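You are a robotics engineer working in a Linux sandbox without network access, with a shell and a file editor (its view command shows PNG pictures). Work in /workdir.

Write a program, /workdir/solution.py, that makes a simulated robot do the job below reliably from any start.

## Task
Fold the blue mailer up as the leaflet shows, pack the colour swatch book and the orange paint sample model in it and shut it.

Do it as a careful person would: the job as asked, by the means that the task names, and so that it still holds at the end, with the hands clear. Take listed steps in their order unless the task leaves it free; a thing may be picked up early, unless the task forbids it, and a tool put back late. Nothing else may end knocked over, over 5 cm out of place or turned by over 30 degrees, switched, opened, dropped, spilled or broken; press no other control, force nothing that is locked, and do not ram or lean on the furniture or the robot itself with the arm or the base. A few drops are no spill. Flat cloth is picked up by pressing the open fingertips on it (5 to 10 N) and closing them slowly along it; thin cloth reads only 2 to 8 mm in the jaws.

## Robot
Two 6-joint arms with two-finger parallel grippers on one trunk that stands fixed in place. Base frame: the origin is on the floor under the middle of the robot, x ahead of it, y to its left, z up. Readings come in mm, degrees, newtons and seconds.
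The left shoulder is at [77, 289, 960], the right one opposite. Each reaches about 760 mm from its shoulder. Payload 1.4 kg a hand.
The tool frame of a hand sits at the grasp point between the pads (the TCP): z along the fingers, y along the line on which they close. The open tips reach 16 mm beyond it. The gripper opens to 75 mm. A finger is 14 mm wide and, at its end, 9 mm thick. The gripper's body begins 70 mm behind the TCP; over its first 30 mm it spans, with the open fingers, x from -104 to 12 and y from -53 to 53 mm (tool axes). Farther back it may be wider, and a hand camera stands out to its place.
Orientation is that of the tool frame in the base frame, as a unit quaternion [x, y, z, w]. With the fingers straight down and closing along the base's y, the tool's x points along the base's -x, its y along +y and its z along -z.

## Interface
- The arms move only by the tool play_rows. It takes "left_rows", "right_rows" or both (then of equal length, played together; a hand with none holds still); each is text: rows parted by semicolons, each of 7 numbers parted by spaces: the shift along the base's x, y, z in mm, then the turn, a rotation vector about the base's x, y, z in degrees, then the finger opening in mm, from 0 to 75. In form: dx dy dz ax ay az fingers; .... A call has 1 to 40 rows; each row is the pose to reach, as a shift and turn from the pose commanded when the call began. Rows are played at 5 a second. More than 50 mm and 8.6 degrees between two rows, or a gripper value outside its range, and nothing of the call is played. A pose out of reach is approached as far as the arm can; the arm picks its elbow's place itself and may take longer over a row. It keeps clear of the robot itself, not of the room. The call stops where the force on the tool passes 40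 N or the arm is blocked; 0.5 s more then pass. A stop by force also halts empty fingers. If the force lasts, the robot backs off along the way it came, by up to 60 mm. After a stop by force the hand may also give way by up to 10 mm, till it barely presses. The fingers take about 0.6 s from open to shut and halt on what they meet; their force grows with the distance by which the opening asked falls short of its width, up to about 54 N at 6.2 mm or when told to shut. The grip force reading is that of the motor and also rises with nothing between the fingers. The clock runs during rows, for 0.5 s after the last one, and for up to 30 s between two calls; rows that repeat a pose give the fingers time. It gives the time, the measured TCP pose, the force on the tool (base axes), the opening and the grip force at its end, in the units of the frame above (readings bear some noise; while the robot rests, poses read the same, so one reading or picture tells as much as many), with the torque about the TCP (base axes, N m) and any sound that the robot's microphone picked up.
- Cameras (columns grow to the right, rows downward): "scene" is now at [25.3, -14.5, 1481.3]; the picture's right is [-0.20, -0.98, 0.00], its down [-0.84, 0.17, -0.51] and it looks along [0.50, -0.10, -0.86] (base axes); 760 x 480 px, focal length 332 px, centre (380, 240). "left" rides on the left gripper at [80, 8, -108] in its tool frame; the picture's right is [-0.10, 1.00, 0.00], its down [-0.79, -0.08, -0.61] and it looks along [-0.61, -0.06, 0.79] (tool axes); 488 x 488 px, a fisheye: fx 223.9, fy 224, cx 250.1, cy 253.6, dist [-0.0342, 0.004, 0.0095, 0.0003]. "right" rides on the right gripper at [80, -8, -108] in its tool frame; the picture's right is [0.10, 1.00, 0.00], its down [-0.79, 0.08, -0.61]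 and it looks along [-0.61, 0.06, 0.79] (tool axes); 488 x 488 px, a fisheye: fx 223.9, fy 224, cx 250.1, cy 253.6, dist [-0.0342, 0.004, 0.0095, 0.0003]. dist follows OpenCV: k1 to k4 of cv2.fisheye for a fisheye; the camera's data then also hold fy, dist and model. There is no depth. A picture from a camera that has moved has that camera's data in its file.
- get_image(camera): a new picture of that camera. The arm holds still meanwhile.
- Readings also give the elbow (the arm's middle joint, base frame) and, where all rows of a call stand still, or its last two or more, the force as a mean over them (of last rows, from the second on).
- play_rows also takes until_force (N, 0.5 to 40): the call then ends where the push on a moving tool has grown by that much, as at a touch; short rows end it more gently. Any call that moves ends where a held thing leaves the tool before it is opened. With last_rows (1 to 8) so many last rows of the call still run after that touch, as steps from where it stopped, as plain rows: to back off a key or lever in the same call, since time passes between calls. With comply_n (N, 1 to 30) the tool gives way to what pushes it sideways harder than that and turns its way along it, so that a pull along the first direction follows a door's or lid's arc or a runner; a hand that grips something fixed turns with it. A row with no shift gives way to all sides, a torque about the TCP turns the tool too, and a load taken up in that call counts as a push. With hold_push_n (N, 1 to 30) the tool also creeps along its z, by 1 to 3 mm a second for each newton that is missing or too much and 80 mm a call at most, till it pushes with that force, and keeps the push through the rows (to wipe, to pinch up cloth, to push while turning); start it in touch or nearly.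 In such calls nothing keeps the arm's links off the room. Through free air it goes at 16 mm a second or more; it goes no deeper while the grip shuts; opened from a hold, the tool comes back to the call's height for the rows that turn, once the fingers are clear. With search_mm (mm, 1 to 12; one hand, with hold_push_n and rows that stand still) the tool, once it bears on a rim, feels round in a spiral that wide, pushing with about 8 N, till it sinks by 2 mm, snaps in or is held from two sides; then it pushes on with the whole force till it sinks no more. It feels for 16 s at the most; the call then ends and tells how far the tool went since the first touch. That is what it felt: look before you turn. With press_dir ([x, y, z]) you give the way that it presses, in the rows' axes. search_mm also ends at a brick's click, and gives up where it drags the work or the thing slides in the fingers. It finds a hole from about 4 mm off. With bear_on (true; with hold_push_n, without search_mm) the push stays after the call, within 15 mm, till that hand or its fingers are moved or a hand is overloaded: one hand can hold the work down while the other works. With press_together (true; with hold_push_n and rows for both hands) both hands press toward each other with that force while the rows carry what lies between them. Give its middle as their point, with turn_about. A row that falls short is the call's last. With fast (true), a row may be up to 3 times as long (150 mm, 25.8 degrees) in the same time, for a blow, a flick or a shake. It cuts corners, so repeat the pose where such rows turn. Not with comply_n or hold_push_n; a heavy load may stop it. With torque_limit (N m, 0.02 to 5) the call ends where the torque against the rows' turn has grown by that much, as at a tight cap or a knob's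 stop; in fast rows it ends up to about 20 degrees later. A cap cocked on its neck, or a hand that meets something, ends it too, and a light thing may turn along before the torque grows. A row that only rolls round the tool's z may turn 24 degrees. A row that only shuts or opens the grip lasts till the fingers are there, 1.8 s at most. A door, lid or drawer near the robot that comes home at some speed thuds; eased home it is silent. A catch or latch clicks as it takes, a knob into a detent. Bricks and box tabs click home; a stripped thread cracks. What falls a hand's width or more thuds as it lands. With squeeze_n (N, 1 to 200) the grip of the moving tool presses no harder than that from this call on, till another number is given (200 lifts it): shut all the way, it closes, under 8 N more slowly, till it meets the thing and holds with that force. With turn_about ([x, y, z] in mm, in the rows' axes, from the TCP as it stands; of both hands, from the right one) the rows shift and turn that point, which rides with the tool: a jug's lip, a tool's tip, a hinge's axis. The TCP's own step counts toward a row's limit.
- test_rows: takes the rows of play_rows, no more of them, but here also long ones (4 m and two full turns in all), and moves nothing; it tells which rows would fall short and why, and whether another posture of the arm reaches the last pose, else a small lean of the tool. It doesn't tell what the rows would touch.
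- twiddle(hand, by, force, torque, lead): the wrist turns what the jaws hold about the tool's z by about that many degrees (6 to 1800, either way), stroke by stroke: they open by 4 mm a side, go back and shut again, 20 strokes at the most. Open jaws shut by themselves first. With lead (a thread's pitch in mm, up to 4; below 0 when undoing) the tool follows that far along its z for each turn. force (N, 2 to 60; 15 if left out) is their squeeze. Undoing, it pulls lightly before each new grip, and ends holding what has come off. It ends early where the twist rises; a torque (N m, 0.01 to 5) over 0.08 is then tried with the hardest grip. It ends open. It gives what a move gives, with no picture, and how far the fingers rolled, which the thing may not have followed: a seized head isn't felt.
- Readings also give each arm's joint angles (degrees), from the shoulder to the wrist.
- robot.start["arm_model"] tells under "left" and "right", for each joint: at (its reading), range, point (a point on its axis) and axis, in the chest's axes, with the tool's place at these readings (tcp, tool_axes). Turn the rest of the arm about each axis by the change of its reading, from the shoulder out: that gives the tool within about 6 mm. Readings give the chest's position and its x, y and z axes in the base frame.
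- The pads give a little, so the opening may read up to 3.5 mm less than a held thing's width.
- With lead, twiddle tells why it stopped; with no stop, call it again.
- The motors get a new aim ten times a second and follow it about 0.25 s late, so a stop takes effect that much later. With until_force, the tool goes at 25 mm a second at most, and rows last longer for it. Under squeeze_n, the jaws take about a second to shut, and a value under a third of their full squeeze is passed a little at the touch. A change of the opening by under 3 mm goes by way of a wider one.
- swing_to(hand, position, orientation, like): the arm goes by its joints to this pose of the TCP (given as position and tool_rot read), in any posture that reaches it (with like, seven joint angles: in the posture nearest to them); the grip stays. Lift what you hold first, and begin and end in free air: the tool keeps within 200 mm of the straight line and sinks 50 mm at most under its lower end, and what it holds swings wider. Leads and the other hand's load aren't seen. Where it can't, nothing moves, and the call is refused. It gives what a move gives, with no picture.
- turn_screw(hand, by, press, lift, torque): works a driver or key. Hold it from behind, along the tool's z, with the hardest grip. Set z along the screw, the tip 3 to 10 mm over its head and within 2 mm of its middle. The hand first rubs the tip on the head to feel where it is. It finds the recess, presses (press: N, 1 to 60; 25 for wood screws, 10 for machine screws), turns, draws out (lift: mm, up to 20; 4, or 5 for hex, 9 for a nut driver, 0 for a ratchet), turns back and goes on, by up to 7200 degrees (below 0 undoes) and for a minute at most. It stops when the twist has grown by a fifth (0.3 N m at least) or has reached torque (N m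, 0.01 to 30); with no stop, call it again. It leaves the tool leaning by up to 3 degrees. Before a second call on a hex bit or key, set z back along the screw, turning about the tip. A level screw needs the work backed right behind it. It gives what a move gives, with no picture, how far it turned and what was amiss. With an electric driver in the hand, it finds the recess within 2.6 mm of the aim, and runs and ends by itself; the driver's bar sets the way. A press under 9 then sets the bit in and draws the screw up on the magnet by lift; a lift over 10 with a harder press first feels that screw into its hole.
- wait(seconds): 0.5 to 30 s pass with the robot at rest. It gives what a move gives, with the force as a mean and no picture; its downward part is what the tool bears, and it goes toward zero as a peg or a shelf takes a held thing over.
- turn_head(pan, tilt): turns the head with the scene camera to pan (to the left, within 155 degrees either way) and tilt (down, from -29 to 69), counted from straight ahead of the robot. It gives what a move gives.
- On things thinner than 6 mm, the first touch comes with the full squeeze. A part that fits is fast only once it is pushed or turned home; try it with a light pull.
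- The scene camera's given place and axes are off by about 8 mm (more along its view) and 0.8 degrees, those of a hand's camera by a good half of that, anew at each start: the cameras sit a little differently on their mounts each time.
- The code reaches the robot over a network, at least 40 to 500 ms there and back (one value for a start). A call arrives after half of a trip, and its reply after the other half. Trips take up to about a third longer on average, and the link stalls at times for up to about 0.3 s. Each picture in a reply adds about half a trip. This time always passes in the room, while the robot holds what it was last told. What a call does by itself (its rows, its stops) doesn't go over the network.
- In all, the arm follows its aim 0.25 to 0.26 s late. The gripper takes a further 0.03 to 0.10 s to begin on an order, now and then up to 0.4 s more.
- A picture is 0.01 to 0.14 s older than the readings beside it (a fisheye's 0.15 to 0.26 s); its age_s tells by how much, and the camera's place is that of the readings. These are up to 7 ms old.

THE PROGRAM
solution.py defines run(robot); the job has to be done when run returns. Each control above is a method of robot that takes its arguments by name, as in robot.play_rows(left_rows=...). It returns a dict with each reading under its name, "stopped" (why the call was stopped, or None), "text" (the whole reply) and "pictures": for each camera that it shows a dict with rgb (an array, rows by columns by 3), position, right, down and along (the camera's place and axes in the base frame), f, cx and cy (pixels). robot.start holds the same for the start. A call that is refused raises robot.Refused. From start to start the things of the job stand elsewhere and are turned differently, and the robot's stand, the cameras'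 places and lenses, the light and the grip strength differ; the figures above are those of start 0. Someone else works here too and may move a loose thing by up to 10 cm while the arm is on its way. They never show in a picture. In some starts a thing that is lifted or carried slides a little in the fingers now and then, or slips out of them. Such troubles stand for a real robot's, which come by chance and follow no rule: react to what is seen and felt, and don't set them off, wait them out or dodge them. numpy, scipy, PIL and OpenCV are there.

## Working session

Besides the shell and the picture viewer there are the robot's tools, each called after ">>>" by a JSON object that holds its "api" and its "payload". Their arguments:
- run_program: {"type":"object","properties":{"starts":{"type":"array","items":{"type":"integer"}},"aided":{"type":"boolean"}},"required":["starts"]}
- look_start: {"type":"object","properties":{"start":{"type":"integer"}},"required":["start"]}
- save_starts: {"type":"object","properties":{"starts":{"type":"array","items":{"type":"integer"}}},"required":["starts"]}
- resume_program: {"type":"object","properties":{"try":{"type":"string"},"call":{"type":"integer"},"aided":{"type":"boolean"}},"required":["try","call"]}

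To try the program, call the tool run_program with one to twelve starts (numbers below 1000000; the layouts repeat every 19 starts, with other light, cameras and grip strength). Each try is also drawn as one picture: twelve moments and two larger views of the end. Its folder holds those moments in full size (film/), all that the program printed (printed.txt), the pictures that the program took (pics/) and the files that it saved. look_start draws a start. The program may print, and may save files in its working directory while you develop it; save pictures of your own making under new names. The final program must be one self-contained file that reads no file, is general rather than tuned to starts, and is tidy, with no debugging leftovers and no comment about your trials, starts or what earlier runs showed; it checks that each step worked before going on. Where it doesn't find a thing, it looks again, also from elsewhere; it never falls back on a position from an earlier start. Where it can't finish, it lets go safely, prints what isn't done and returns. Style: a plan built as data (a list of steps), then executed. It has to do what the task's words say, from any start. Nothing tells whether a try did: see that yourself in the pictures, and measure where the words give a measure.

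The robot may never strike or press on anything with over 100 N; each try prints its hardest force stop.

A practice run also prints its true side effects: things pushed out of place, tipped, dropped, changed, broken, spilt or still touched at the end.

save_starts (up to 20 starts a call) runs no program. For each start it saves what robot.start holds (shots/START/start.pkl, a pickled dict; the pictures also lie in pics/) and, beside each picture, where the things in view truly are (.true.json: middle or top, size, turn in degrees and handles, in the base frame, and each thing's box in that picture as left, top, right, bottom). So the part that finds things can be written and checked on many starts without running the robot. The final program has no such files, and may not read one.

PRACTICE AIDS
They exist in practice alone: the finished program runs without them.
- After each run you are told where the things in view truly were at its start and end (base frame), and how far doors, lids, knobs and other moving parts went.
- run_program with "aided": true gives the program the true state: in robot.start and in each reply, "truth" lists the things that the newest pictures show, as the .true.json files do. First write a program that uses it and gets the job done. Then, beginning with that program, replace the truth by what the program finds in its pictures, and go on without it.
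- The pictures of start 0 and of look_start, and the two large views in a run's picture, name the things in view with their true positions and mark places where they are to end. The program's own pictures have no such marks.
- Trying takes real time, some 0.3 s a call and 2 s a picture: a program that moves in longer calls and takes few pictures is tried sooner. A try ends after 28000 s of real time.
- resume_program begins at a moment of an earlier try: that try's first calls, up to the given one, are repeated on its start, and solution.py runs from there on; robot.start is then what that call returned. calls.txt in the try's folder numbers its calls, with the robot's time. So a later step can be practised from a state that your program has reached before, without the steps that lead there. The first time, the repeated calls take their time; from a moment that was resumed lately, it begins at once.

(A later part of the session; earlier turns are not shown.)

```bash
cd /workdir && cat job.py
```

```text
from ways import *

# ---------------------------------------------------------------- the job

SEEN = .55  # a picture agrees with the belief if this share of the edges lies where it should
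PICK_GAP = 64


class Job(Rig):
    def __init__(self, robot):
        super().__init__(robot)
        self.hinge = self.radius = self.angle = self.rise = self.site = self.picked_at = None
        self.rests = dict.fromkeys([*PANELS], 0)  # the angles that creases spring back to
        self.shunned = []  # places of the mailer at which the present step has failed

    def note(self, tag, hand=None):
        pass

    # ------------------------------------------------------------ looking

    def expect(self, name, angle, spread):
        self.belief.assume(Belief.CREASE[name], angle, spread)

    def crease(self, name):
        return self.belief.angles[name]

    def doubt_folds(self):
        self.belief.doubt([Belief.CREASE[name] for name in CREASES if self.crease(name) > 10], 12)

    def look(self, camera):
        """Corrects the belief by a picture. If that of a hand's camera tells too little, the scene camera has to agree."""
        self.track()
        self.belief.loosen(camera)
        view = self.view(camera)
        belief = self.belief.seen(view)
        if belief.share < SEEN + (.1 if camera in HANDS else .3):
            self.belief.doubt(Belief.PLACE, vec(8, 8, 3))
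            if camera not in HANDS:
                self.doubt_folds()
            belief = max(belief, self.belief.sought(view, 48, 12), key=lambda trial: trial.merit + 10 * (trial is belief))
        if belief.share > SEEN + min(np.linalg.norm((belief.place - self.belief.place)[:2]) / 200, .22):
            self.belief = belief
            self.anchor()
        elif camera in HANDS:
            self.look('scene')
        else:
            raise Trouble('the mailer is not where it should be')

    def views(self, middle):
        """Pictures of the table round a point, taken from one place after another."""
        for pan in (5, -15, 20):
            self.call('turn_head', pan=pan, tilt=60)
            yield self.view('scene')
        for hand in set(HANDS) - {self.holder}:
            self.travel(hand, overlook(hand, middle, self.belief.frames()), np.eye(4))
            self.belief.loosen(hand)
            view = self.view(hand)
            self.park(hand)
            yield view

    def find_mailer(self, reach=150, turn=60):
        """Searches for the mailer, and for more and more of its creases, until a picture agrees."""
        self.belief.doubt(Belief.PLACE, vec(reach, reach, turn) / 2)
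        for view in self.views(self.belief.place):
            belief = self.belief.sought(view, reach, turn)
            if belief.share > SEEN + .2:
                self.belief = belief
                return view
            reach, turn = 330, max(turn, 84)
            self.doubt_folds()
        raise Trouble('the mailer is not to be found')

    def find_item(self, name, middle):
        """The place of the book or the model: near this middle if it is there, else anywhere on the table."""
        for view in self.views(middle):
            camera = self.belief.camera(view)[0]
            for window in [middle] + [vec(self.site.front + 200, y) for y in (-250, 0, 250)]:
                place, score = match_item(view, camera, name, vec(*window[:2], 0), 160)
                if score > .45 and self.site.front < place[0] < self.site.back + 40:
                    return place
        raise Trouble(f'the {name} is not to be found')

    def survey(self):
        """Finds the mailer and the room round it, and learns how each arm's readings are off."""
        self.belief.mean[Belief.PLACE] = 430, 130, 0
        for hand in HANDS:
            self.park(hand)
        view = self.find_mailer(330, 180)
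        camera = self.belief.camera(view)[0]
        tray = match_item(view, camera, 'model', vec(450, -100, 0), 300)[0][:2]
        self.site = find_site(view, camera, self.belief.frames(), tray)
        tray = (self.find_item('model', tray) + self.find_item('book', tray))[:2] / 2
        self.site = find_site(view, camera, self.belief.frames(), tray)
        for hand in (RIGHT, LEFT):
            self.travel(hand, overlook(hand, self.belief.place, self.belief.frames()), np.eye(4))
            self.look(hand)
            self.park(hand)

    def shows(self, creases, spare):
        """Whether these creases are seen to be folded far enough, with this much to spare."""
        if any(self.belief.spread(name) > 4 for name in creases):
            for hand in set(HANDS) - {self.holder}:
                self.park(hand)
        self.look('scene')
        return all(self.crease(name) >= least + spare for name, least in creases.items())

    def back_off(self):
        """Lets go and takes both hands away."""
        for hand in list(self.loads):
            with suppress(Trouble):
                self.put_back(hand)
        holder, self.holder, self.loads = self.holder, None, {}
        if holder:
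            self.belief.doubt([Belief.CREASE[name] for name in carried_by(self.hinge.name)[-2:]], 15)
        hands = sorted(HANDS, key=lambda hand: hand == holder)
        for hand in hands:
            with suppress(Trouble):
                self.regain(hand)
            here, way_out = self.read(hand), self.hinge.depth(self.radius) + 24 if hand == holder else 80
            if here.tip[2] < TABLE + 170 or hand == holder:
                here = here._replace(gap=30 if hand == holder else 75 * (here.gap > 4))
                with suppress(Trouble):
                    self.play(hand, [here] * 3, squeeze_n=200)
                with suppress(Trouble):
                    self.play(hand, [here._replace(tip=here.tip + 10 * Z - way_out * here.axes[:, 2])])
        for hand in hands * 2:
            with suppress(Trouble):
                self.park(hand)

    def recover(self, creases):
        """Gets clear of the mailer and finds it again, with these creases in doubt."""
        self.back_off()
        for name in ('lid', 'flap'):
            self.expect(name, min(self.crease(name), self.rests[name]), 4 + 8 * (self.crease(name) > 10))
        self.belief.doubt([Belief.CREASE[name] for name in CREASES if {name, PANELS[name].parent} & set(creases)], 25)
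        self.find_mailer()

    # ------------------------------------------------------------ choosing where to work

    def released(self, name):
        """The angle that a crease will have once no hand holds it."""
        held = self.holder and name in carried_by(self.hinge.name)[-2:]
        return min(max(self.crease(name), 0), self.rests[name]) if held else self.crease(name)

    def grips(self):
        """The pinches by which the mailer can be carried as it is now."""
        front, back, lid, flap = map(self.released, ('front', 'back', 'lid', 'flap'))
        grips = [Grip(self.holder, self.hinge, self.angle, self.radius)] if self.holder else []
        for hand in HANDS:
            if min(self.crease(side + ' wing') for side in HANDS) > 50:
                grips += [Grip(hand, hinge, flap, FLAP_GRIP) for hinge in flap_hinges(hand, lid)]
                continue
            if min(self.crease(side + ' outer') for side in HANDS) < 80:
                grips += [Grip(hand, hinge, max(front, SCOOP), WALL_GRIP) for hinge in wall_need(hand, 0).options]
            if back > 38:
                grips += [Grip(hand, hinge, lid, LID_GRIP) for hinge in lid_hinges(hand, back, self.crease(hand + ' wing') < 20)]
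        return grips

    def crowding(self, places):
        shunned = [(abs(places - place)[:, :2].max(1) < 40) & (abs(wrap(places - place)[:, 2]) < 16) for place in self.shunned]
        return self.site.crowding(self.belief.angles, places) + 40 * sum(shunned)

    def room(self, needs):
        return min((need.rooms(self.belief.place[None]).max() for need in needs), default=99)

    def prospect(self, need):
        """How well a need can be met here or at a place nearby."""
        moves = lattice([(-90, 90), (-180, 180), (-60, 60)], 30)
        places = self.belief.place + moves
        return (np.minimum(need.rooms(places).max(0), 14) - abs(moves) @ vec(.02, .02, .05) - .4 * self.crowding(places)).max()

    def settle(self, hold, *needs, any_grip=False):
        """Brings the mailer to where these needs are met, and has it held as asked or not at all."""
        for _ in range(5):
            self.track()
            grips, held = self.grips(), 0 if self.holder else None
            fit = bool(hold) and self.holder == hold.hand and (
                any_grip or self.hinge in hold.options and self.radius < GRIP[self.hinge.name] + 1)
            if fit and not self.shunned and self.room([hold._replace(options=[self.hinge]), *needs]) > 10:
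                return
            route, room = plan_move(self.belief.place, grips, held, hold, needs, self.crowding, not fit)
            self.note('station %s %.0f c%.0f/%.0f %s' % (np.int32(route[-1][1]), room, self.crowding(route[-1][1][None])[0], self.crowding(vec(*[p for _, p in route])).max(), [k and int(k) for k, _ in itertools.groupby(n for n, _ in route)]))
            if room < -4:
                raise Trouble('there is no place at which the hands reach the work')
            carried = [place for _, place in itertools.takewhile(lambda stop: stop[0] == held, route)]
            if len(carried) > 1:
                self.park(OTHER[self.holder])
                self.carry(carried)
            route = route[len(carried):]
            if route and self.holder:
                self.let_go()
                route = route[1:]
            if not route:
                return
            grip = grips[route[0][0]]
            self.park(OTHER[grip.hand])
            self.pinch(grip.hand, grip.hinge, grip.radius, SCOOP if grip.hinge.name == 'front' else -90)
        raise Trouble('the mailer does not come to its place')

    def slide(self, needs):
        """Pushes the flat blank to where one of these needs is met."""
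        def room(places):
            return np.max([need.rooms(places).max(0) for need in needs], 0)

        for number in range(8):
            if room(self.belief.place[None])[0] > (2 if number else -2):
                return
            push = plan_push(self.belief.place, lambda places: np.minimum(room(places), 9) - .3 * self.crowding(places), self.site)
            if push is None:
                return
            need = max((push.need(hand, self.site) for hand in HANDS), key=lambda need: self.room([need]))
            hand, option = need.hand, need.best(self.belief.place)
            start = push.way(option, -RUN_UP)
            self.note('station push %s %s %s %.0f -> %s' % (push, hand, option, self.room([need]), push.outcome(self.belief.place[None])[0]))
            self.travel(hand, start.but(55 * Z))
            self.look(hand)
            self.go(hand, start.but(22 * Z))
            self.ease(hand, start.but(12 * Z), start.but(4 * Z))
            self.go(hand, start.but(press=4), start.but(press=4), *[push.way(option, push.length + 10, 4)] * 3, steady=True, shift=12)
            self.note('pushed %s' % np.round(push.outcome(self.belief.place[None])[0]), hand)
            end = push.way(option, push.length - 14)
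            self.go(hand, end.but(press=3), end.but(55 * Z), steady=True, shift=18)
            self.belief.mean[Belief.PLACE] = push.outcome(self.belief.place[None])[0]
            self.park(hand)
            self.find_mailer()
            self.note('found')

    # ------------------------------------------------------------ holding the mailer by a panel

    def lift_edge(self, hand, hinge, touch, first):
        """Breaks the crease of a flat panel, so that its edge stays a little off the table."""
        def pose(lean, gap, press=0):
            return straddle(hinge, 8, lean, gap, press)

        start = pose(-2, 75)
        self.travel(hand, start.but(55 * Z))
        self.look(hand)
        self.go(hand, start.but(22 * Z))
        self.ease(hand, start.but(12 * Z))
        for _ in range(3 * touch):
            misses = self.touch_down(hand, start)
            self.note('touch %s' % np.round(misses, 1), hand)
            self.go(hand, start.but(9 * Z), steady=True)
            if np.abs(misses).max() < 4:
                break
        self.ease(hand, start.but(6 * Z), start.but(3 * Z))
        self.go(hand, start.but(press=2), *[pose(first, 75, 20)] * 2, steady=True, shift=10)

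        def squeezing(lean, width):
            way = pose(lean, width, 20)
            return way._replace(at=way.tip, pad=0, gap=0)

        self.go(hand, *[squeezing(first, hinge.width + 8)] * 3, steady=True, squeeze_n=12)
        width = self.opening(hand)
        self.note('squeezed %.1f' % self.reading[hand + '_finger_force'], hand)
        if width > hinge.width + (1 if touch else -5):
            ways = [squeezing(lean, width) for lean in steps(first + 1.5, 40, 5)]
            ways = ways[:5] + [way for way in ways[5:] if reach_room(hand, self.belief.place[None], [way])[0] > 2]
            with suppress(Trouble):
                self.go(hand, *ways, *ways[-1:] * 6, steady=True)
            self.note('lift %.1f' % self.reading[hand + '_finger_force'], hand)
            lean = np.arcsin(self.where(hand).axes[:, 2] @ hinge.out) / RAD
            with suppress(Trouble):
                self.go(hand, pose(lean, 75, 8), pose(.6 * lean, 75, 4), pose(.3 * lean, 75), turn=5, squeeze_n=200)
            self.go(hand, pose(0, 75).but(45 * Z))
            self.expect(hinge.name, 20, 8)
        else:
            self.go(hand, squeezing(0, width).but(press=0), squeezing(0, width).but(20 * Z, press=0), start.but(45 * Z), squeeze_n=200)
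        self.belief.doubt(Belief.PLACE, vec(6, 6, 3))

    def scoop(self, hand, hinge):
        """Pinches a panel whose edge is a little off the table."""
        self.travel(hand, hinge.way(hinge.width + 14, 30, SCOOP, 40, pad=-1))
        self.look(hand)
        rest = min(self.crease(hinge.name), SCOOP)
        over = np.clip((hinge.width * sin(rest) - 6 - hinge.corner) / sin(SCOOP) + hinge.corner, 6, 24)

        def lower_finger(angle, gap=None):
            gap = over * np.tan((SCOOP - angle) * RAD) + CARD if gap is None else gap
            return hinge.way(hinge.width * cos(angle) - over * cos(SCOOP), hinge.width * sin(angle) - over * sin(SCOOP) - 1,
                             SCOOP, gap, pad=-1)

        start = lower_finger(rest, 40)
        self.go(hand, start.but(26 * hinge.out + 12 * Z))
        self.ease(hand, start.but(24 * hinge.out + 4 * Z), start.but(14 * hinge.out + Z), start)
        self.note('scoop %.0f' % over, hand)
        self.go(hand, lower_finger(rest, lower_finger(rest).gap + 8), *map(lower_finger, np.linspace(rest, SCOOP, 5)),
                *[lower_finger(SCOOP, 0)] * 3, steady=True, shift=15)
        self.grasped(hand, hinge, SCOOP, hinge.width - over)

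    def pinch(self, hand, hinge, radius, least=-90):
        """Pinches a panel that stands up."""
< truncated lines 293-411 >
...e(angle))
        self.wait(5)
        self.note('back held', side)
        self.go(side, *map(pose, steps(angle - 8, 35, 10)), pose(35).but(70 * outward))
        self.go(hand, presser(hinge, 3), presser(hinge).but(65 * Z))
        self.expect('back', 50, 8)
        self.belief.doubt(Belief.PLACE, vec(5, 5, 3))
        self.look(side)

    def set_back(self, hand=RIGHT):
        """Bends the back wall far over, so that it stays up."""
        self.settle(lid_need(hand, (60, 0), (80, 0)))
        self.swing_lid(80)
        self.settle(lid_need(hand, (80, 0), (115, 0), (BACK_FOLD, -5)))
        self.swing_lid(BACK_FOLD, -5, 4)
        self.wait(9)
        self.note('back over', hand)
        self.swing_lid(80)

    def hold_side(self, side):
        self.settle(*side_needs(side, self.crease(OTHER[side] + ' outer') > 80))

    def lean_out(self, side, angle, press=0, rise=0):
        """Leans the front wall out, unless the other side already holds it upright."""
        if self.hinge.name == 'lid':
            self.swing_lid(88, 0, .6 * press, rise)
        else:
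            self.bend(angle, press, rise)

    def fold_ear(self, side, end):
        def pose(angle, out=0, up=0):
            return behind_ear(end, self.crease(end), angle).but(vec(-out, 0, up)).on(side)

        if end == 'back':
            self.settle(*back_ear_needs(side))
            self.swing_lid(87, LID_BACK * (self.crease(OTHER[side] + ' outer') < 80), 6)
        else:
            self.hold_side(side)
            self.lean_out(side, 88, LID_HOLD)
        self.travel(side, pose(-15, 45, 20))
        self.look(side)
        start = min(self.crease(f'{side} {end} ear') - 15, max(self.crease(f'{side} {end} ear') - 25, -15))
        self.go(side, pose(start, 25), pose(start))
        self.ease(side, *map(pose, steps(start + 5, EAR_FOLD, 16)))
        self.wait(7)
        self.note('ear held', side)
        self.ease(side, pose(EAR_FOLD - 25), pose(EAR_FOLD - 55), keep=.5)
        self.go(side, *map(pose, steps(EAR_FOLD - 55, 45, 15)), pose(45, 25, 10), pose(45, 50, 30))
        self.expect(f'{side} {end} ear', 80, 10)
        if end == 'back':
            self.swing_lid(86 if self.crease(OTHER[side] + ' outer') > 80 else 74, 5)
        self.look(side)

    def raise_side(self, side):
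        def beside(x, z):
            return at_side(x, z, 48, forward=0).on(side)

        self.hold_side(side)
        self.travel(side, beside(-240, 35))
        self.look(side)
        self.lean_out(side, 70, rise=70)
        self.go(side, beside(-235, 18), beside(-188, 18))
        self.lean_out(side, 76, press=LID_HOLD)
        self.ease(side, *[under_side(a).on(side) for a in steps(15, 65, 11)])
        self.lean_out(side, 90, HOLD)
        self.ease(side, *[under_side(a).on(side) for a in steps(65, 92, 13)])
        self.wait(3)
        self.note('side up', side)
        self.go(side, *[under_side(a).on(side) for a in steps(90, 28, 12)], under_side(28).but(-30 * X).on(side))
        for name, angle, spread in (('outer', 48, 8), ('top', 3, 4), ('inner', 2, 3)):
            self.expect(f'{side} {name}', angle, spread)
        self.look(side)

    def roll_side(self, side):
        def stroke(z, gap=0, press=0):
            return at_side(-85, z, 0, gap).but(press=press).on(side)

        self.settle(*roll_needs(side))
        self.swing_lid(89, -2, 5)
        start = min(self.crease(side + ' outer') - 20, 40)
        self.travel(side, under_side(start).but(-30 * X).on(side))
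        self.look(side)
        self.note('upright', side)
        self.go(side, under_side(start).on(side))
        self.ease(side, *[under_side(a).on(side) for a in steps(start + 5, 90, 13)])
        self.ease(side, *[rolling(a).on(side) for a in steps(0, 90, 16)])
        self.swing_lid(UPRIGHT, -3, 5)
        for name, angle, spread in (('outer', 88, 8), ('top', 85, 8), ('inner', 12, 6)):
            self.expect(f'{side} {name}', angle, spread)
        self.look(side)
        self.note('roll 90', side)
        if self.crease(side + ' outer') < 68:
            raise Trouble(f'the {side} wall has slipped off the finger')
        self.ease(side, *[rolling(a).on(side) for a in steps(90, 160, 13)])
        self.note('roll 160', side)
        self.heard = ''
        self.go(side, rolling(169).but(press=5).on(side), rolling(178).but(press=8).on(side), *[stroke(21, 0, 10)] * 3, steady=True, shift=8)
        self.note('closed', side)
        for squeeze in (8, 12, 18):
            if 'click' not in self.heard:
                self.go(side, stroke(19, 15), stroke(19, 15), stroke(32, 15), stroke(32, 15))
                self.go(side, *[stroke(32)] * 4, stroke(28, 0, 10), *[stroke(24, 0, 20)] * 2, squeeze_n=squeeze, shift=10)
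                self.note('stroke', side)
                self.go(side, *[stroke(24, 0, 20)] * 3, squeeze_n=200)
        self.go(side, stroke(19), stroke(19, 30), stroke(19, 30), stroke(19, 30), stroke(90, 30))
        for name, angle in (('outer', 90), ('top', 87), ('inner', 93)):
            self.expect(f'{side} {name}', angle, 3 if 'click' in self.heard else 16)
        self.look(side)

    def pick(self, hand, option, name, place):
        """Takes the book or the model from where it lies, the fingertips next to its foot and clear of the tray's rim."""
        def pose(up, gap=0, aside=5):
            across = spin(Z * place[2]) @ Y
            at = vec(*place[:2], TRAY_FLOOR + up) + across * np.copysign(1, across[:2] @ (self.site.tray - place[:2])) * aside
            return item_grip(option, at, place[2], gap)

        (length, width, height), best = ITEMS[name], .3
        for aside in (5, 55, -45, 5):  # a glint on the thing moves with the camera
            if best > .55 or reach_room(hand, np.zeros((1, 3)), [pose(75 - TABLE, PICK_GAP, aside)])[0] < -4:
                continue
            self.travel(hand, pose(75, PICK_GAP, aside), np.eye(4))
            self.belief.loosen(hand)
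            view = self.view(hand)
            near, far = (match_item(view, self.belief.camera(view)[0], name, place, *span) for span in ((20, 0), (130, 90)))
            found, score = near if near[1] > far[1] - .15 else (far[0], min(far[1], .54))
            move = vec(*(found - place)[:2], wrap(2 * (found - place)[2]) / 2)
            self.note('item %.2f %.2f %s' % (near[1], far[1], np.round(move)))
            if score > best:
                place, best = place + move, score
        if best == .3:
            raise Trouble(f'the {hand} camera does not find the {name}')
        self.travel(hand, pose(75, PICK_GAP), np.eye(4))
        self.picked_at = pose(2)
        self.go(hand, *[self.local(pose(up, PICK_GAP)) for up in (70, 37)])
        self.ease(hand, *[self.local(pose(up, PICK_GAP)) for up in (29, 22, 8)])
        self.go(hand, *[self.local(pose(0, PICK_GAP)).but(press=2)] * 2, steady=True, shift=8)
        self.note('down', hand)
        self.go(hand, *[self.local(pose(1))] * 6, steady=True, squeeze_n=30)
        if abs(self.opening(hand) - width) > 8:
            raise Trouble(f'the {name} is not in the {hand} hand')
        thing = lattice([(-length / 2, length / 2), (-width / 2, width / 2), (-2, height)], 15)
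        self.loads[hand] = thing @ spin(Z * place[2]).T @ self.true_frame(hand)[:3, :3]
        self.go(hand, *[self.local(pose(up)) for up in (45, 95)], shift=20)
        self.note('picked', hand)

    def put_back(self, hand):
        """Sets a carried thing down where it was taken from."""
        self.check_grips()
        self.travel(hand, self.picked_at.but(90 * Z), np.eye(4))
        self.go(hand, self.local(self.picked_at.but(30 * Z)))
        self.ease(hand, *[self.local(self.picked_at.but(up * Z)) for up in (20, 0)])
        del self.loads[hand]
        self.go(hand, *[self.local(self.picked_at.but(up * Z, gap=PICK_GAP - 8)) for up in (0, 0, 0, 70)], steady=True, squeeze_n=200)

    def pack(self, name):
        """Lays the book in the middle of the mailer, or the model on the book."""
        def pose(shift, gap=0):
            return item_grip(setting, rest + shift, 0, gap)

        for hand in set(HANDS) - {self.holder}:
            self.park(hand)
        place, gap = self.find_item(name, self.site.tray), ITEMS[name][1] + 9
        rest = vec(0, -4, CARD / 2 + 1 + (ITEMS['book'][2] if name == 'model' else 0))
        need = max((pack_need(hand, vec(*place[:2], TRAY_FLOOR + 8), place[2], rest) for hand in HANDS), key=self.prospect)
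        self.settle(None, need)
        hand, (taking, setting) = need.hand, need.best(self.belief.place)
        self.note('station %s %s %s' % (hand, taking, setting))
        self.park(OTHER[hand])
        self.look('scene')
        self.pick(hand, taking, name, place)
        self.travel(hand, pose(vec(0, -35, 88)))
        self.look(hand)
        self.go(hand, pose(vec(0, -8, 81)))
        self.ease(hand, pose(vec(0, -3, 73)), pose(30 * Z), pose(2 * Z))
        self.note('SET', hand)
        del self.loads[hand]
        self.go(hand, *[pose(up * Z, gap) for up in (2, 2, 2, 73)], pose(vec(0, -35, 98), gap), steady=True, squeeze_n=200)
        self.park(hand)

    def holds(self, name):
        """Whether the book or the model is seen to lie in the mailer."""
        self.look('scene')
        return any(share_in_mailer(view, self.belief.camera(view)[0], self.belief.pose, name) > .3
                   for view in self.views(self.belief.place))

    def fold_wing(self, side):
        def pose(angle, out=0):
            return behind_wing(self.belief.angles, angle).but(-out * X).on(side)

        self.settle(*wing_needs(side, self.belief.angles))
        self.swing_lid(88, 0, 6)
        self.travel(side, pose(-20, 45))
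        self.look(side)
        start = max(self.crease(f'{side} wing') - 30, -20)
        self.go(side, pose(start, 25), pose(start))
        self.ease(side, *map(pose, steps(start + 5, WING_FOLD, 16)))
        self.wait(7)
        self.note('wing held', side)
        self.ease(side, pose(WING_FOLD - 25), pose(WING_FOLD - 55), keep=.5)
        self.go(side, *map(pose, steps(WING_FOLD - 55, 55, 15)), pose(55, 60))
        self.expect(f'{side} wing', 92, 10)
        self.look(side)

    def fold_flap(self):
        """Breaks the flap's crease; the hand that has the best reach for it also tucks it in."""
        def needs(hand):
            return flap_need(hand), tuck_need(hand), backstop_need(OTHER[hand], self.site)

        hand = max(HANDS, key=lambda hand: min(map(self.prospect, needs(hand))))
        self.settle(*needs(hand))
        self.park(OTHER[hand])
        self.bend(FLAP_RAISE, 5)
        self.wait(4)
        self.note('flap held', hand)
        self.let_go()
        self.look(hand)

    def pinch_ridge(self, hand, option):
        """Folds the flap toward the lid, between the fingertips."""
        def pose(flap, spare):
            return astride(option, self.crease('back'), self.crease('lid'), flap, spare).on(hand)

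        self.travel(hand, pose(self.crease('flap') - 10, 25).but(35 * Z))
        self.look(hand)
        self.go(hand, pose(self.crease('flap') - 12, 25).but(12 * Z))
        for angle in steps(self.crease('flap') - 12, FLAP_FOLD, 14):
            self.ease(hand, pose(angle, np.interp(angle, [70, 112], [20, 0])))
        self.rests['flap'] = .62 * FLAP_FOLD
        self.expect('flap', FLAP_FOLD - 5, 5.5)
        self.belief.doubt(Belief.CREASE['lid'], 4)
        self.note('ridge', hand)
        self.look(hand)

    def lower_lid(self, hand, option, goal):
        self.rests['lid'] = max(self.rests['lid'], .5 * goal)
        for angle in steps(self.crease('lid'), goal, 9):
            self.ease(hand, astride(option, 90, angle, FLAP_FOLD).on(hand))
            self.note('  arc %.0f' % angle, hand)
        self.expect('lid', goal - 8, 5.5)
        self.expect('flap', FLAP_FOLD + 7, 4)
        self.belief.doubt(Belief.PLACE, vec(3, 5, 2))

    def break_lid(self, hand, option):
        """Breaks the lid's crease, while the other hand keeps the mailer from sliding."""
        other = OTHER[hand]
        stand = backstop(backstop_need(other, self.site).best(self.belief.place)).on(other)
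        self.park(hand)
        self.travel(other, stand.but(BACKSTOP_OFF))
        self.look(other)
        self.go(other, stand.but(vec(0, -20, 22)))
        self.ease(other, stand.but(vec(0, -12, 10)), stand.but(vec(0, -5, 5)), stand.but(vec(0, 1, 4)))
        self.go(other, *[stand.but(Y, press=8)] * 2, steady=True)
        self.belief.doubt(Belief.PLACE, vec(3, 3, 1))
        self.pinch_ridge(hand, option)
        self.lower_lid(hand, option, 36)
        self.wait(2)
        self.note('backstop', other)
        self.go(other, stand.but(3 * Z), stand.but(vec(0, -35, 8)), stand.but(BACKSTOP_OFF))
        self.park(other)
        self.look(hand)
        self.note('looked %.0f' % self.crease('lid'), hand)

    def tuck(self, hand, option):
        """Lowers the lid by its pinched ridge, so that the flap passes inside the front wall."""
        if self.crease('lid') < 25:
            self.break_lid(hand, option)
        else:
            self.park(OTHER[hand])
            self.pinch_ridge(hand, option)
        self.lower_lid(hand, option, LID_TUCKED)
        self.look(hand)
        self.note('looked %.0f' % self.crease('lid'), hand)
        if self.crease('lid') < LID_TUCKED - 19:
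            raise Trouble('the lid does not come down')
        self.lower_lid(hand, option, LID_TUCKED + 3)
        self.go(hand, *[shutting(option, LID_SEATED, 3, self.aims[hand].gap).on(hand)] * 2, steady=True, shift=8, turn=4)
        self.note('  turned', hand)
        self.ease(hand, shutting(option, LID_SEATED + 2, 0, self.aims[hand].gap).on(hand), shutting(option, LID_SEATED + 3).on(hand))
        self.note('  opened', hand)

    def shut(self):
        """Tucks the flap in, unless it is in, and presses the lid down."""
        def pose(angle, press=0):
            return shutting(option, angle, press).on(hand)

        def needs(hand):
            return [tuck_need(hand), backstop_need(OTHER[hand], self.site)][:2 if self.crease('lid') < 25 else 1]

        hand = max(HANDS, key=lambda hand: self.room(needs(hand)))
        if self.room(needs(hand)) < -3 and self.crease('lid') < 25:
            self.settle(None, *needs(hand))
        option = tuck_need(hand).best(self.belief.place)
        if self.crease('lid') < LID_TUCKED:
            self.tuck(hand, option)
        else:
            self.travel(hand, pose(self.crease('lid') - 10).but(25 * Z))
            self.look(hand)
            self.go(hand, pose(self.crease('lid') - 10), pose(LID_SEATED), shift=10)
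        self.ease(hand, pose(90))
        self.go(hand, *[pose(91, 10)] * 2)
        self.wait(20)
        self.note('shut', hand)
        self.go(hand, pose(91), pose(80), pose(55), pose(55).but(40 * Z), shift=14)
        self.expect('lid', 80, 15)
        self.expect('flap', 80, 5.5)
        self.park(hand)
        self.wait(10)
```

```bash
cd /workdir && sed -n 288,415p job.py
```

```text
                *[lower_finger(SCOOP, 0)] * 3, steady=True, shift=15)
        self.grasped(hand, hinge, SCOOP, hinge.width - over)

    def pinch(self, hand, hinge, radius, least=-90):
        """Pinches a panel that stands up."""
        depth, gap = hinge.depth(radius), 30 if hinge.name == 'front' else 48
        entry = hinge.at(self.belief.angles).grip(max(self.crease(hinge.name), least), radius, gap + 14).but(back=depth + 26)
        self.travel(hand, entry.but(-40 * Y * (hinge.name != 'front')))  # seen edge-on, a panel does not show its angle
        self.look(hand)
        hinge, angle = hinge.at(self.belief.angles), max(self.crease(hinge.name), least)
        self.go(hand, *[hinge.grip(angle, radius, gap + 14).but(back=depth + extra) for extra in (24, 10)],
                hinge.grip(angle, radius, gap), *[hinge.grip(angle, radius, opening) for opening in (20, 0, 0, 0)])
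        self.grasped(hand, hinge, angle, radius)

    def take(self, hand, hinge):
        """Pinches a panel next to the table, flat or raised."""
        for attempt in range(4):
            if self.crease(hinge.name) > 42:
                return self.pinch(hand, hinge, hinge.width - 36, SCOOP)
            if self.crease(hinge.name) > (23, 23, 17, 11)[attempt]:
                return self.scoop(hand, hinge)
            flat = self.crease(hinge.name) < 4
            self.lift_edge(hand, hinge, flat, (-3.5, -2, -4.5, -1)[attempt] if flat else -4.5)
            self.look(hand)
        raise Trouble(f'the {hinge.name} panel stays flat')

    def grasped(self, hand, hinge, angle, radius):
        self.note('pinch', hand)
        if self.opening(hand) < EMPTY:
            raise Trouble(f'the {hand} hand missed the {hinge.name} panel')
        self.holder, self.hinge, self.radius, self.angle, self.rise = hand, hinge, radius, angle, 0
        self.held_way = hinge.grip(angle, radius)
        for name in carried_by(hinge.name)[-2:]:
            self.rests[name] = max(self.rests[name], self.crease(name))
        self.anchor()
        self.held_error *= (*hinge.line[:2], 0)  # the pinch draws the card into line with the fingers

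    def bend(self, angle, press=0, rise=0, under=None):
        """Turns the held panel about its crease, and the panel that bears it to the angle under."""
        def hinge(bearing):
            return self.hinge.at({**self.hinge.angles, parent: bearing})

        parent = PANELS[self.hinge.name].parent
        start = vec(self.hinge.angles.get(parent, 0), self.angle, self.rise)
        end = vec(start[0] if under is None else under, angle, rise)
        way = hinge(end[0]).grip(angle, self.radius)
        self.go(self.holder, *[hinge(b).grip(a, self.radius, 0, min(press, 4)).but(up * Z) for b, a, up in steps(start, end, 6, 6, 20)],
                *[way.but(rise * Z, press=press)] * 2)
        self.hinge, self.angle, self.rise, self.held_way = hinge(end[0]), angle, rise, way
        for name, value in ((self.hinge.name, angle), (parent, under)):
            if value is not None:
                self.expect(name, value, 4)
                self.rests[name] = max(self.rests[name], .6 * value)

    def swing_lid(self, back, lid=0, press=0, rise=0):
        self.bend(lid, press, rise, back)

    def poses_along(self, places, start):
        """The mailer's frames along a route, smoothed and begun at this place."""
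        places = vec(*places[:1] * 2, *places, *places[-1:] * 2)
        places[:, 2] = np.unwrap(places[:, 2], period=360)
        places = (places[:-2] + places[1:-1] + places[2:]) / 3 - places[0] + start
        return [place_frame(place, self.belief.mean[Belief.HEIGHT]) for place in places]

    def carry(self, places):
        poses = self.poses_along(places, self.held_place())
        self.play(self.holder, [self.aim(self.holder, self.held_way.but(4 * Z), pose) for pose in poses] +
                  [self.aim(self.holder, self.held_way, poses[-1])] * 2)
        self.track()
        self.belief.doubt(Belief.PLACE, vec(4, 4, 2))

    def let_go(self, angle=None):
        name = self.hinge.name
        angle = angle or max(self.released(name), SCOOP * (name == 'front'))
        self.bend(angle, under=self.released('back') if name == 'lid' else None)
        self.track()
        hand, hinge, radius = self.holder, self.hinge, self.radius
        self.go(hand, *[hinge.grip(angle, radius, gap) for gap in (8, 22, 30, 30)])
        self.holder = None
        self.go(hand, hinge.grip(angle, radius, 30).but(back=hinge.depth(radius) + 24))
        self.expect(name, angle, 8)
        self.belief.doubt(Belief.PLACE, vec(3, 3, 1.5))

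    # ------------------------------------------------------------ the folds

    def fold_front(self):
        needs = [front_need(hand, self.site) for hand in HANDS]
        if not self.holder:
            if self.crease('front') < 4:
                self.slide(needs)
            need = max(needs, key=lambda need: self.room([need]))
            self.take(need.hand, need.best(self.belief.place))
        hand = self.holder
        self.bend(80)
        self.settle(wall_need(hand, 70, 110, FRONT_FOLD + 3), any_grip=True)
        self.bend(FRONT_FOLD, 5)
        self.wait(8)
        self.note('over', hand)
        self.bend(80)
        for side in HANDS:  # the ears have met the table
            self.expect(f'{side} front ear', -10, 4)

    def fold_back(self, hand=LEFT):
        """Raises the back wall with one hand, while the other one keeps the base down."""
        def pose(angle):
            return under_flap(toward, angle).on(side)

        side, needs = OTHER[hand], back_needs(hand)
        self.settle(*needs)
        hinge, toward = (need.best(self.belief.place) for need in needs[1:3])
        outward = -SIGN[side] * X
        self.travel(side, pose(0).but(65 * outward + 35 * Z))
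        self.look(side)
        self.bend(45, rise=100)
        self.go(side, pose(0).but(50 * outward + 12 * Z), pose(0).but(8 * Z))
        self.ease(side, pose(0))
        self.let_go(WALL_LOW)
        self.travel(hand, presser(hinge).but(65 * Z))
        self.go(hand, presser(hinge).but(20 * Z))
        self.go(hand, presser(hinge, 4), presser(hinge, HOLD), presser(hinge, HOLD), shift=12)
        self.note('press', hand)
        with suppress(Trouble):
            for angle in steps(10, BACK_RAISE, 12):
                self.ease(side, pose(angle))
        self.wait(5)
        self.note('back held', side)
        self.go(side, *map(pose, steps(angle - 8, 35, 10)), pose(35).but(70 * outward))
        self.go(hand, presser(hinge, 3), presser(hinge).but(65 * Z))
```

```bash
cd /workdir && cat ways.py
```

```text
from act import *

# ---------------------------------------------------------------- hand poses of the folds
# Poses at one side of the mailer are worked out for its left side; Way.on mirrors them.

SCOOP = 47  # a finger at this angle slides in under a raised edge
HOLD, LID_HOLD = 13, 11  # the forces with which a hand keeps the mailer on the table
# Creases spring back to about 0.6 of the angle that they were held at, so they are bent well beyond square.
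FRONT_FOLD, BACK_RAISE, BACK_FOLD, EAR_FOLD, WING_FOLD = 150, 104, 152, 146, 156
FLAP_RAISE, FLAP_FOLD, LID_TUCKED, LID_SEATED = 83, 120, 66, 80
UPRIGHT = 94
BACKSTOP_OFF = vec(0, -50, 40)
OFF_LID = 6  # a hand in the mailer leans this far from the lid
LID_BACK = -12  # this takes the wing out of the way of the hand at the back ear
WALL_LOW = 70  # walls that lean out this far lift their ears clear of the rising side
GRIP = {'front': 25, 'lid': 87, 'flap': 28}  # how far from the crease the fingertips hold
WALL_GRIP, LID_GRIP, FLAP_GRIP = GRIP.values()


def straddle(hinge, inside, lean, gap, press=0):
    """One fingertip on the card inside a crease, the other one beyond the panel's edge."""
    return hinge.way(-inside, CARD / 2 + hinge.corner, 90 + lean, gap, press, pad=1)


def handle_ways(hinge):
    return [straddle(hinge, 9, -2, 75), straddle(hinge, 9, -2, 75).but(55 * Z), straddle(hinge, 5, 38, 56),
            hinge.way(hinge.width + 12, 4, SCOOP, 40, pad=-1), hinge.way(hinge.width + 14, 30, SCOOP, 40, pad=-1),
            hinge.grip(SCOOP, hinge.width - 20)]


def hinges(name, hand, along, slants, angles=None):
    """Ways to hold a panel toward the hand's own side, leaning to that side, with the gripper's body off the table."""
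    return [Hinge(name, -along * SIGN[hand], -slant * SIGN[hand], flip, angles)
            for slant in slants for flip in (1, -1) if slant * SIGN[hand] * flip > -25]


def lid_hinges(hand, back, flat=True):
    """Ways to pinch the lid over the flap's corner, clear of the wing."""
    return [Hinge('lid', -along * SIGN[hand], -slant * SIGN[hand], -SIGN[hand], {'back': back})
            for along, slant in ((36, 32), (36, 42), (54, 64), (54, 75))[:4 if flat else 2]]


def flap_hinges(hand, lid=0):
    return [Hinge('flap', -25 * SIGN[hand], -slant * SIGN[hand], -SIGN[hand], {'back': 88, 'lid': lid}) for slant in (32, 45)]


def presser(hinge, press=0):
    """Shut fingers that reach over the front wall and keep the base down."""
    return hinge.way(-38, CARD / 2 + hinge.corner, 70, 0, press).but(-.5 * hinge.origin[0] * X)


def under_flap(toward, angle):
    """A finger that raises the back wall, the lid and the flap as one, by the flap's edge."""
    point = (-48, np.interp(angle, [0, 90], [232, 214]))
    way = touching(panel_frames({'back': angle}), 'flap', point, leaning(toward, 50))
    return way.but(max(9 - way.at[2], 0) * Z)


def behind_ear(end, wall, angle):
    """A finger that folds an ear in, while the hand keeps clear of the lid's wing and of the other ear."""
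    if end == 'front':
        height, axes = -78, leaning(np.interp(angle, [20, 70, 100, 144], [192, 220, 220, 208]), 52, 210)
    else:
        toward = np.interp(angle, [0, 45, 80, 115, 146], [200, 222, 238, 252, 257])
        height, axes = 82, leaning(toward, np.interp(angle, [0, 45, 80, 115, 146], [54, 53, 44, 35, 32]))
    name = f'left {end} ear'
    return touching(panel_frames({end: wall, name: angle}), name, (-122, height), axes)


def at_side(x, z, tilt, gap=0, forward=1, pad=0):
    return Way(vec(x, -12, z), spin(29 * forward * X) @ leaning(180, tilt), gap, 0, pad)


def under_side(angle):
    """A finger that raises the side's three panels as one."""
    return at_side(-88.3 - 100 * cos(angle) - 4 * sin(angle), 100 * sin(angle) - 4 * cos(angle),
                   np.interp(angle, [30, 90], [48, 20]), forward=np.interp(angle, [30, 80], [0, 1]))


def rolling(angle):
    """One finger rolls the inner wall over, while the other one stays outside the outer wall."""
    x, z = -85 + 42 * sin(angle) - 2 * cos(angle), 61 + 42 * cos(angle) + 2 * sin(angle)
    outer = np.interp(angle, [115, 160], [-108, -91])
    return at_side(x, z, np.interp(angle, [0, 90], [20, 0]), 0 if angle < 40 else x - outer, pad=-1)


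def ear_ways(end):
    return [behind_ear(end, 87, angle) for angle in (-15, 60, EAR_FOLD)] + [behind_ear(end, 87, -15).but(vec(-35, 0, 25))]


def side_ways(side):
    return [way.on(side) for way in (*ear_ways('front'), at_side(-235, 10, 48, forward=0), under_side(60), under_side(90))]


def roll_ways(side):
    ways = [under_side(25).but(-30 * X), under_side(60), under_side(90), *map(rolling, (45, 90, 178)), at_side(-85, 90, 0)]
    return [way.on(side) for way in ways]


def behind_wing(angles, angle):
    axes = leaning(np.interp(angle, [20, 155], [182, 240]), 52)
    return touching(panel_frames({**angles, 'left wing': angle}), 'left wing', (-118, 172), axes)


def over_lid(option, tilt, at, gap, front, press=0):
    """Fingers that close from the front to the back; at is the tip of the front (1) or the rear one (-1)."""
    slant, flip = option
    turn = spin(tilt * X)
    return Way(at + turn @ Z * 6.7 * abs(sin(slant)), turn @ leaning(180, slant, 90 * flip), gap, press, -front * flip)


def astride(option, back, lid, flap, spare=0):
    """One fingertip on the flap and one on the lid: the gap between them sets the angle of the flap."""
    frames, tilt = panel_frames({'back': back, 'lid': lid, 'flap': flap}), np.clip(back + lid - 124, -8, 30)
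    front, normal = into(frames['flap'], (0, 250, -CARD / 2)), frames['lid'][:3, 2]
    gap = (into(frames['lid'], (0, 212, -CARD / 2)) - front) @ normal / (spin(tilt * X) @ Y @ normal)
    return over_lid(option, tilt, front, min(gap + spare, 75), 1)


def shutting(option, lid, press=0, gap=75):
    """The rear fingertip on the lid, the front one clear of the front wall."""
    return over_lid(option, -4, into(panel_frames({'back': 90, 'lid': lid})['lid'], (0, 171, -CARD / 2)), gap, -1, press)


def backstop(option, press=0):
    """Shut fingers that stand on the table before the front wall."""
    toward, turn = option
    return Way(vec(0, -54.5 - 6.9 * abs(cos(toward)), .6), leaning(toward, 48, toward + turn), 0, press)


def overlook(hand, middle, frames):
    """The pose, in the base frame, from which a hand's camera sees the table round a point."""
    top = max(into(matrix, PANELS[name].corners)[:, 2].max() for name, matrix in frames.items())
    reach = middle[:2] - arm_root(hand)[:2]
    heading = np.arctan2(reach[1], reach[0]) / RAD
    at = arm_root(hand)[:2] + unit(reach) * np.clip(np.linalg.norm(reach) - 40, 300, 450)
    return Way(vec(*at, max(TABLE + 130, top + 25)), leaning(heading + 180, 15, heading + 90), 75)


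def item_grip(option, at, yaw, gap=0):
    """Fingers across a thing that lies along the azimuth yaw, leaning toward the camera's side and across the thing."""
    slant, turn, roll = option
    axes = spin(Z * yaw) @ spin(roll * X) @ leaning(turn, slant, turn - 90)
    return Way(at + (6.7 * abs(sin(slant)) + max(gap, 40) / 2 * abs(sin(roll))) * Z, axes, gap)


def reach_room(hand, places, ways, lid=None):
    """For each place of the mailer, the least room that the poses leave to the arm's limits and to a lid upright at this y."""
    turns = Rotation.from_euler('z', places[:, 2:], degrees=True).as_matrix()[:, None]
    q, room = solve_joints(hand, at_places(places, vec(*[way.tip for way in ways])), turns @ vec(*[way.axes for way in ways]))
    if lid:
        motor = (wrist_motor(hand, q) - at_places(places, vec((0, lid, 0)))[:, None]) @ turns
        beside = np.linalg.norm(np.maximum(abs(motor) - (77, 0, 218), 0), axis=-1).min(-1)
        room = np.minimum(room, 4 + (beside - MOTOR_RADIUS) / 2)
    return room.min(1)


class Need(NamedTuple):
    """Poses that a hand has to reach, in one of several ways."""
    hand: str
    ways: object
    options: list = (None,)
    limit: object = None  # the room that anything else leaves, for an option and the places
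    lid: float = None     # where the upright lid stands, if the wrist comes near it

    def rooms(self, places):
        rooms = np.array([reach_room(self.hand, places, self.ways(option), self.lid) for option in self.options])
        return np.minimum(rooms, [self.limit(option, places) for option in self.options]) if self.limit else rooms

    def best(self, place):
        return self.options[self.rooms(place[None]).argmax()]


class Grip(NamedTuple):
    """A pinch by which a hand can carry the mailer."""
    hand: str
    hinge: Hinge
    angle: float
    radius: float

    @property
    def way(self):
        return self.hinge.grip(self.angle, self.radius)

    @property
    def entry(self):
        return self.way.but(back=self.hinge.depth(self.radius) + 26)


def plan_move(here, grips, held, hold, needs, crowding, renew):
    """The cheapest way to a place at which the needs are met, by carrying the mailer and changing grip.

    held is the number of the present grip and hold the need of the grip to end with; either may be None.
    With renew, the present grip will not do for that.
    Gives the way as pairs of a grip's number (or None) and a place, and the room left at its end.
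    """
    spans = [here[k] + 15 * np.arange(min(-((here[k] - low) // 15), 0), max((high - here[k]) // 15, 0) + 1)
             for k, (low, high) in enumerate(((290, 545), (-75, 380)))] + [here[2] + np.arange(0, 360, 10)]
    places = np.stack(np.meshgrid(*spans, indexing='ij'), -1)
    cells, places = np.arange(places[..., 0].size).reshape(places.shape[:3]), places.reshape(-1, 3)
    start, crowded, count = abs(places - here).sum(1).argmin(), crowding(places), len(places)
    usable = np.flatnonzero(crowded < crowded[start] + 70)
    links = [(cells[:-1], cells[1:], .3), (cells[:, :-1], cells[:, 1:], .3), (cells, np.roll(cells, 1, 2), .5)]

    def spread(rooms, chosen):
        full = np.full(count, -99.)
        full[chosen] = rooms
        return full

    work, chosen = np.full(count, 99.), usable
    for need in needs:
        work = np.minimum(work, spread(need.rooms(places[chosen]).max(0), chosen))
        chosen = np.flatnonzero(work >= min(work.max(), 10) - 30)
    rooms, edges = np.full((len(grips) + 1, count), -99.), []
    rooms[-1] = -99 if hold else work
    for number, grip in enumerate(grips):
        carrying = spread(reach_room(grip.hand, places[usable], [grip.way]), usable)
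        carrying[start] = max(carrying[start], 1.1) if number == held else carrying[start]
        strain, able = .15 * np.maximum(10 - carrying, 0) + .04 * crowded, np.flatnonzero(carrying > 1)
        for a, b, cost in links:
            a, b = (ends[(carrying[a] > 1) & (carrying[b] > 1)] for ends in (a, b))
            edges.append((a + number * count, b + number * count, cost + (strain[a] + strain[b]) / 2))
        entering = np.minimum(reach_room(grip.hand, places[able], [grip.entry]), carrying[able])
        doors = able[entering > -1]
        edges.append((doors + number * count, doors + len(grips) * count, 5 + np.maximum(8 - entering[entering > -1], 0)))
        if hold and hold.hand == grip.hand and (not renew if number == held else grip.hinge in hold.options):
            holding = reach_room(grip.hand, places[chosen], hold.ways(grip.hinge))
            rooms[number] = np.minimum(work, spread(holding, chosen))
    a, b, cost = map(np.concatenate, zip(*edges))
    effort, before = dijkstra(coo_matrix((cost, (a, b)), (rooms.size, rooms.size)), directed=False,
                              indices=start + count * (len(grips) if held is None else held), return_predecessors=True)
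    route = [(effort + (np.maximum(15 - rooms, 0) + 3 * np.maximum(6 - rooms, 0) + .4 * crowded).ravel()).argmin()]
    while before[route[0]] >= 0:
        route.insert(0, before[route[0]])
    return [(node // count if node // count < len(grips) else None, places[node % count]) for node in route], rooms.flat[route[-1]]


class Push(NamedTuple):
    """A push on the edge of the flat blank, by shut fingers that slide on the table."""
    point: np.ndarray
    azimuth: float
    length: float

    def way(self, option, run, press=0):
        slant, lean, turn = option
        axes = spin(Z * self.azimuth) @ spin(slant * X) @ spin(lean * Y) @ leaning(turn, 0)
        return Way(self.point + spin(Z * self.azimuth) @ vec(run, 0, 6.7 * abs(sin(slant)) - CARD / 2), axes, 0, press)

    def outcome(self, places):
        """Where it leaves the blank, which turns as far as friction spread over its whole face lets it."""
        lever, heading, turn = self.point - BLANK_MIDDLE, spin(Z * self.azimuth) @ X, 0
        for _ in range(10):
            turned = spin(Z * turn) @ lever
            turn += np.cross(turned, heading)[2] / (BLANK_RADIUS ** 2 + lever @ lever) * self.length / 10 / RAD
        shift = self.point + self.length * heading - spin(Z * turn) @ self.point
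        return np.c_[at_places(places, shift[None])[:, 0, :2], places[:, 2] + turn]

    def need(self, hand, site):
        def ways(option):
            return [self.way(option, -RUN_UP).but(55 * Z), self.way(option, -RUN_UP), self.way(option, self.length + 10)]

        def limit(option, places):
            tips = at_places(places, vec(*[way.tip for way in ways(option)]))
            hull = at_places(places, np.concatenate([HAND_BODY @ way.axes.T + way.tip for way in ways(option)[1:]]))
            return np.min([tips[..., 0].min(1) - site.front - 8, site.back - hull[..., 0].max(1),
                           abs(tips[..., :2] - site.tray).max(2).min(1) - TRAY_HALF], 0) / 2

        return Need(hand, ways, list(itertools.product((0, -20, 20, -38, 38), (0, -12, 12), (0, 180))), limit)


BLANK_MIDDLE, BLANK_RADIUS, RUN_UP = vec(0, 53, 0), 135, 16
PUSHES = [Push(vec(s * x, y, 0), 90 + s * (azimuth - 90), length)
          for x, y, azimuth in ((185, 47, 270), (185, -47, 90), (213.5, 28, 180), (213.5, -28, 180), (72, 232, 180),
                                (40, 269, 270), (25, -112, 90), (70, -112, 90), (128, 175, 180), (131, -77, 180))
          for s in (1, -1) for length in (30, 65, 110)]


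def plan_push(here, worth, site):
    """The first of up to three pushes that take the flat blank to a place of more worth, or None."""
    places, costs, firsts, best = here[None], np.zeros(1), None, (worth(here[None])[0], None)
    for _ in range(3):
        rooms = np.array([np.max([push.need(hand, site).rooms(places) for hand in HANDS], (0, 1)) for push in PUSHES])
        number, source = np.nonzero(rooms > 1)
        if not len(source):
            break
        places = np.array([push.outcome(places) for push in PUSHES])[number, source]
        costs = costs[source] + 1.5 + .2 * np.maximum(8 - rooms[number, source], 0) + .03 * site.crowding({}, places)
        firsts, values = number if firsts is None else firsts[source], worth(places) - costs
        kept = np.argsort(-values)[:40]
        places, costs, firsts = places[kept], costs[kept], firsts[kept]
        best = max(best, (values.max(), PUSHES[firsts[0]]), key=lambda pair: pair[0])
    return best[1]


def front_need(hand, site):
    return Need(hand, lambda hinge: handle_ways(hinge) + [hinge.grip(90, 40)], hinges('front', hand, 55, (-30, -15, 0, 15, 30)),
                lambda hinge, places: site.support(places, hinge.way(hinge.width + 8, 0, 0, 0)))


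def wall_need(hand, *angles, rise=0):
    """To hold the front wall at these angles, and to lift the mailer at the first one."""
    return Need(hand, lambda hinge: [hinge.grip(angle, WALL_GRIP) for angle in angles] +
                [hinge.grip(angles[0], WALL_GRIP).but(rise * Z)], hinges('front', hand, 55, (20, 32)))


def by_lid(hinge, back, lid, press=0):
    """The pinch on the lid, with the back wall and the lid at these angles."""
    return hinge.at({'back': back}).grip(lid, LID_GRIP, 0, press)


def lid_need(hand, *angles, flat=True, rise=0, least=0):
    """To hold the lid with the back wall and the lid at these pairs of angles, and to lift the mailer at the first."""
    return Need(hand, lambda hinge: [by_lid(hinge, *pair) for pair in angles] + [by_lid(hinge, *angles[0]).but(rise * Z)],
                [hinge for hinge in lid_hinges(hand, 88, flat) if abs(hinge.slant) > least])


def back_needs(hand):
    def pusher(toward):
        ways = [under_flap(toward, angle) for angle in (0, 45, 90, BACK_RAISE)]
        return [way.on(OTHER[hand]) for way in (*ways, ways[0].but(-50 * X + 30 * Z))]

    return [wall_need(hand, 45, WALL_LOW, rise=100),
            Need(hand, lambda hinge: [presser(hinge), presser(hinge).but(70 * Z)], hinges('front', hand, 55, (0,))),
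            Need(OTHER[hand], pusher, (160, 175, 190)),
            Need(OTHER[hand], lambda hinge: [Grip('', hinge, 0, LID_GRIP).entry], lid_hinges(OTHER[hand], 50))]


def back_ear_needs(side):
    return [lid_need(OTHER[side], (76, 0), (87, LID_BACK)), Need(side, lambda _: [way.on(side) for way in ear_ways('back')])]


def side_needs(side, second):
    hold = lid_need(OTHER[side], (88, 0), rise=70) if second else wall_need(OTHER[side], WALL_LOW, 89, rise=65)
    return [hold, Need(side, lambda _: side_ways(side))]


def roll_needs(side):
    return [lid_need(OTHER[side], (76, 0), (UPRIGHT, 0), least=40), Need(side, lambda _: roll_ways(side), lid=44)]


def wing_needs(side, angles):
    return [lid_need(OTHER[side], (88, 0), flat=False),
            Need(side, lambda _: [behind_wing(angles, angle).but(out * X).on(side)
                                  for angle, out in ((-20, -45), (-20, 0), (60, 0), (WING_FOLD, 0))])]


def pack_need(hand, middle, yaw, rest):
    """To pick a thing up, clear of the mailer, and to set it down in it. Options are the grips for both."""
    def picks(option):
        return [item_grip(option[0], middle + (up - TABLE) * Z, yaw) for up in (-4, 70)]

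    def limit(option, places):
        pick = picks(option)[0]
        hull = (HAND_BODY @ pick.axes.T + pick.tip)[:, :2] - places[:, None, :2]
        c, s = cos(places[:, 2:]), sin(places[:, 2:])
        beside = np.maximum(abs(c * hull[..., 0] + s * hull[..., 1]) - 130, abs(c * hull[..., 1] - s * hull[..., 0] - 5) - 60)
        room = np.minimum((beside.min(1) - 15) / 2, reach_room(hand, np.zeros((1, 3)), picks(option)))
        return np.minimum(room, 20) - abs(option[0][0]) / 8 - abs(option[0][2]) / 2

    options = [((slant, a, roll), (slant, b, OFF_LID))
               for slant in (-8, 0, 15, 30) for a in (0, 180) for b in (0, 180) for roll in (0, 8, -8, 14, -14, 20, -20)]
    options.sort(key=lambda option: (reach_room(hand, np.zeros((1, 3)), picks(option))[0] < 3, abs(option[0][2])))
    return Need(hand, lambda option: [item_grip(option[1], rest + shift, 0) for shift in (0, 40 * Z, vec(0, -35, 85))],
                options[:12], limit, lid=53)


def flap_need(hand):
    return Need(hand, lambda hinge: [hinge.grip(angle, FLAP_GRIP) for angle in (0, 45, FLAP_RAISE)] +
                [hinge.grip(55, FLAP_GRIP).but(back=55)], flap_hinges(hand))


def tuck_need(hand):
    def ways(option):
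        poses = [astride(option, 88, *pair) for pair in ((0, 45), (0, FLAP_FOLD), (30, FLAP_FOLD), (LID_TUCKED, FLAP_FOLD))]
        return [way.on(hand) for way in (*poses, poses[0].but(35 * Z), shutting(option, 55), shutting(option, 90))]

    return Need(hand, ways, [(slant * flip, flip) for slant in (-10, 0, 10, 20, 30) for flip in (1, -1)],
                lambda option, places: np.full(len(places), 25 - abs(option[0] - 10 * option[1]) / 3))


def backstop_need(hand, site):
    return Need(hand, lambda option: [backstop(option).but(shift).on(hand) for shift in (0, BACKSTOP_OFF)],
                [(265, 0), (265, 180), (245, 180), (225, 180), (285, 0)],
                lambda option, places: site.support(places, backstop(option)))
```

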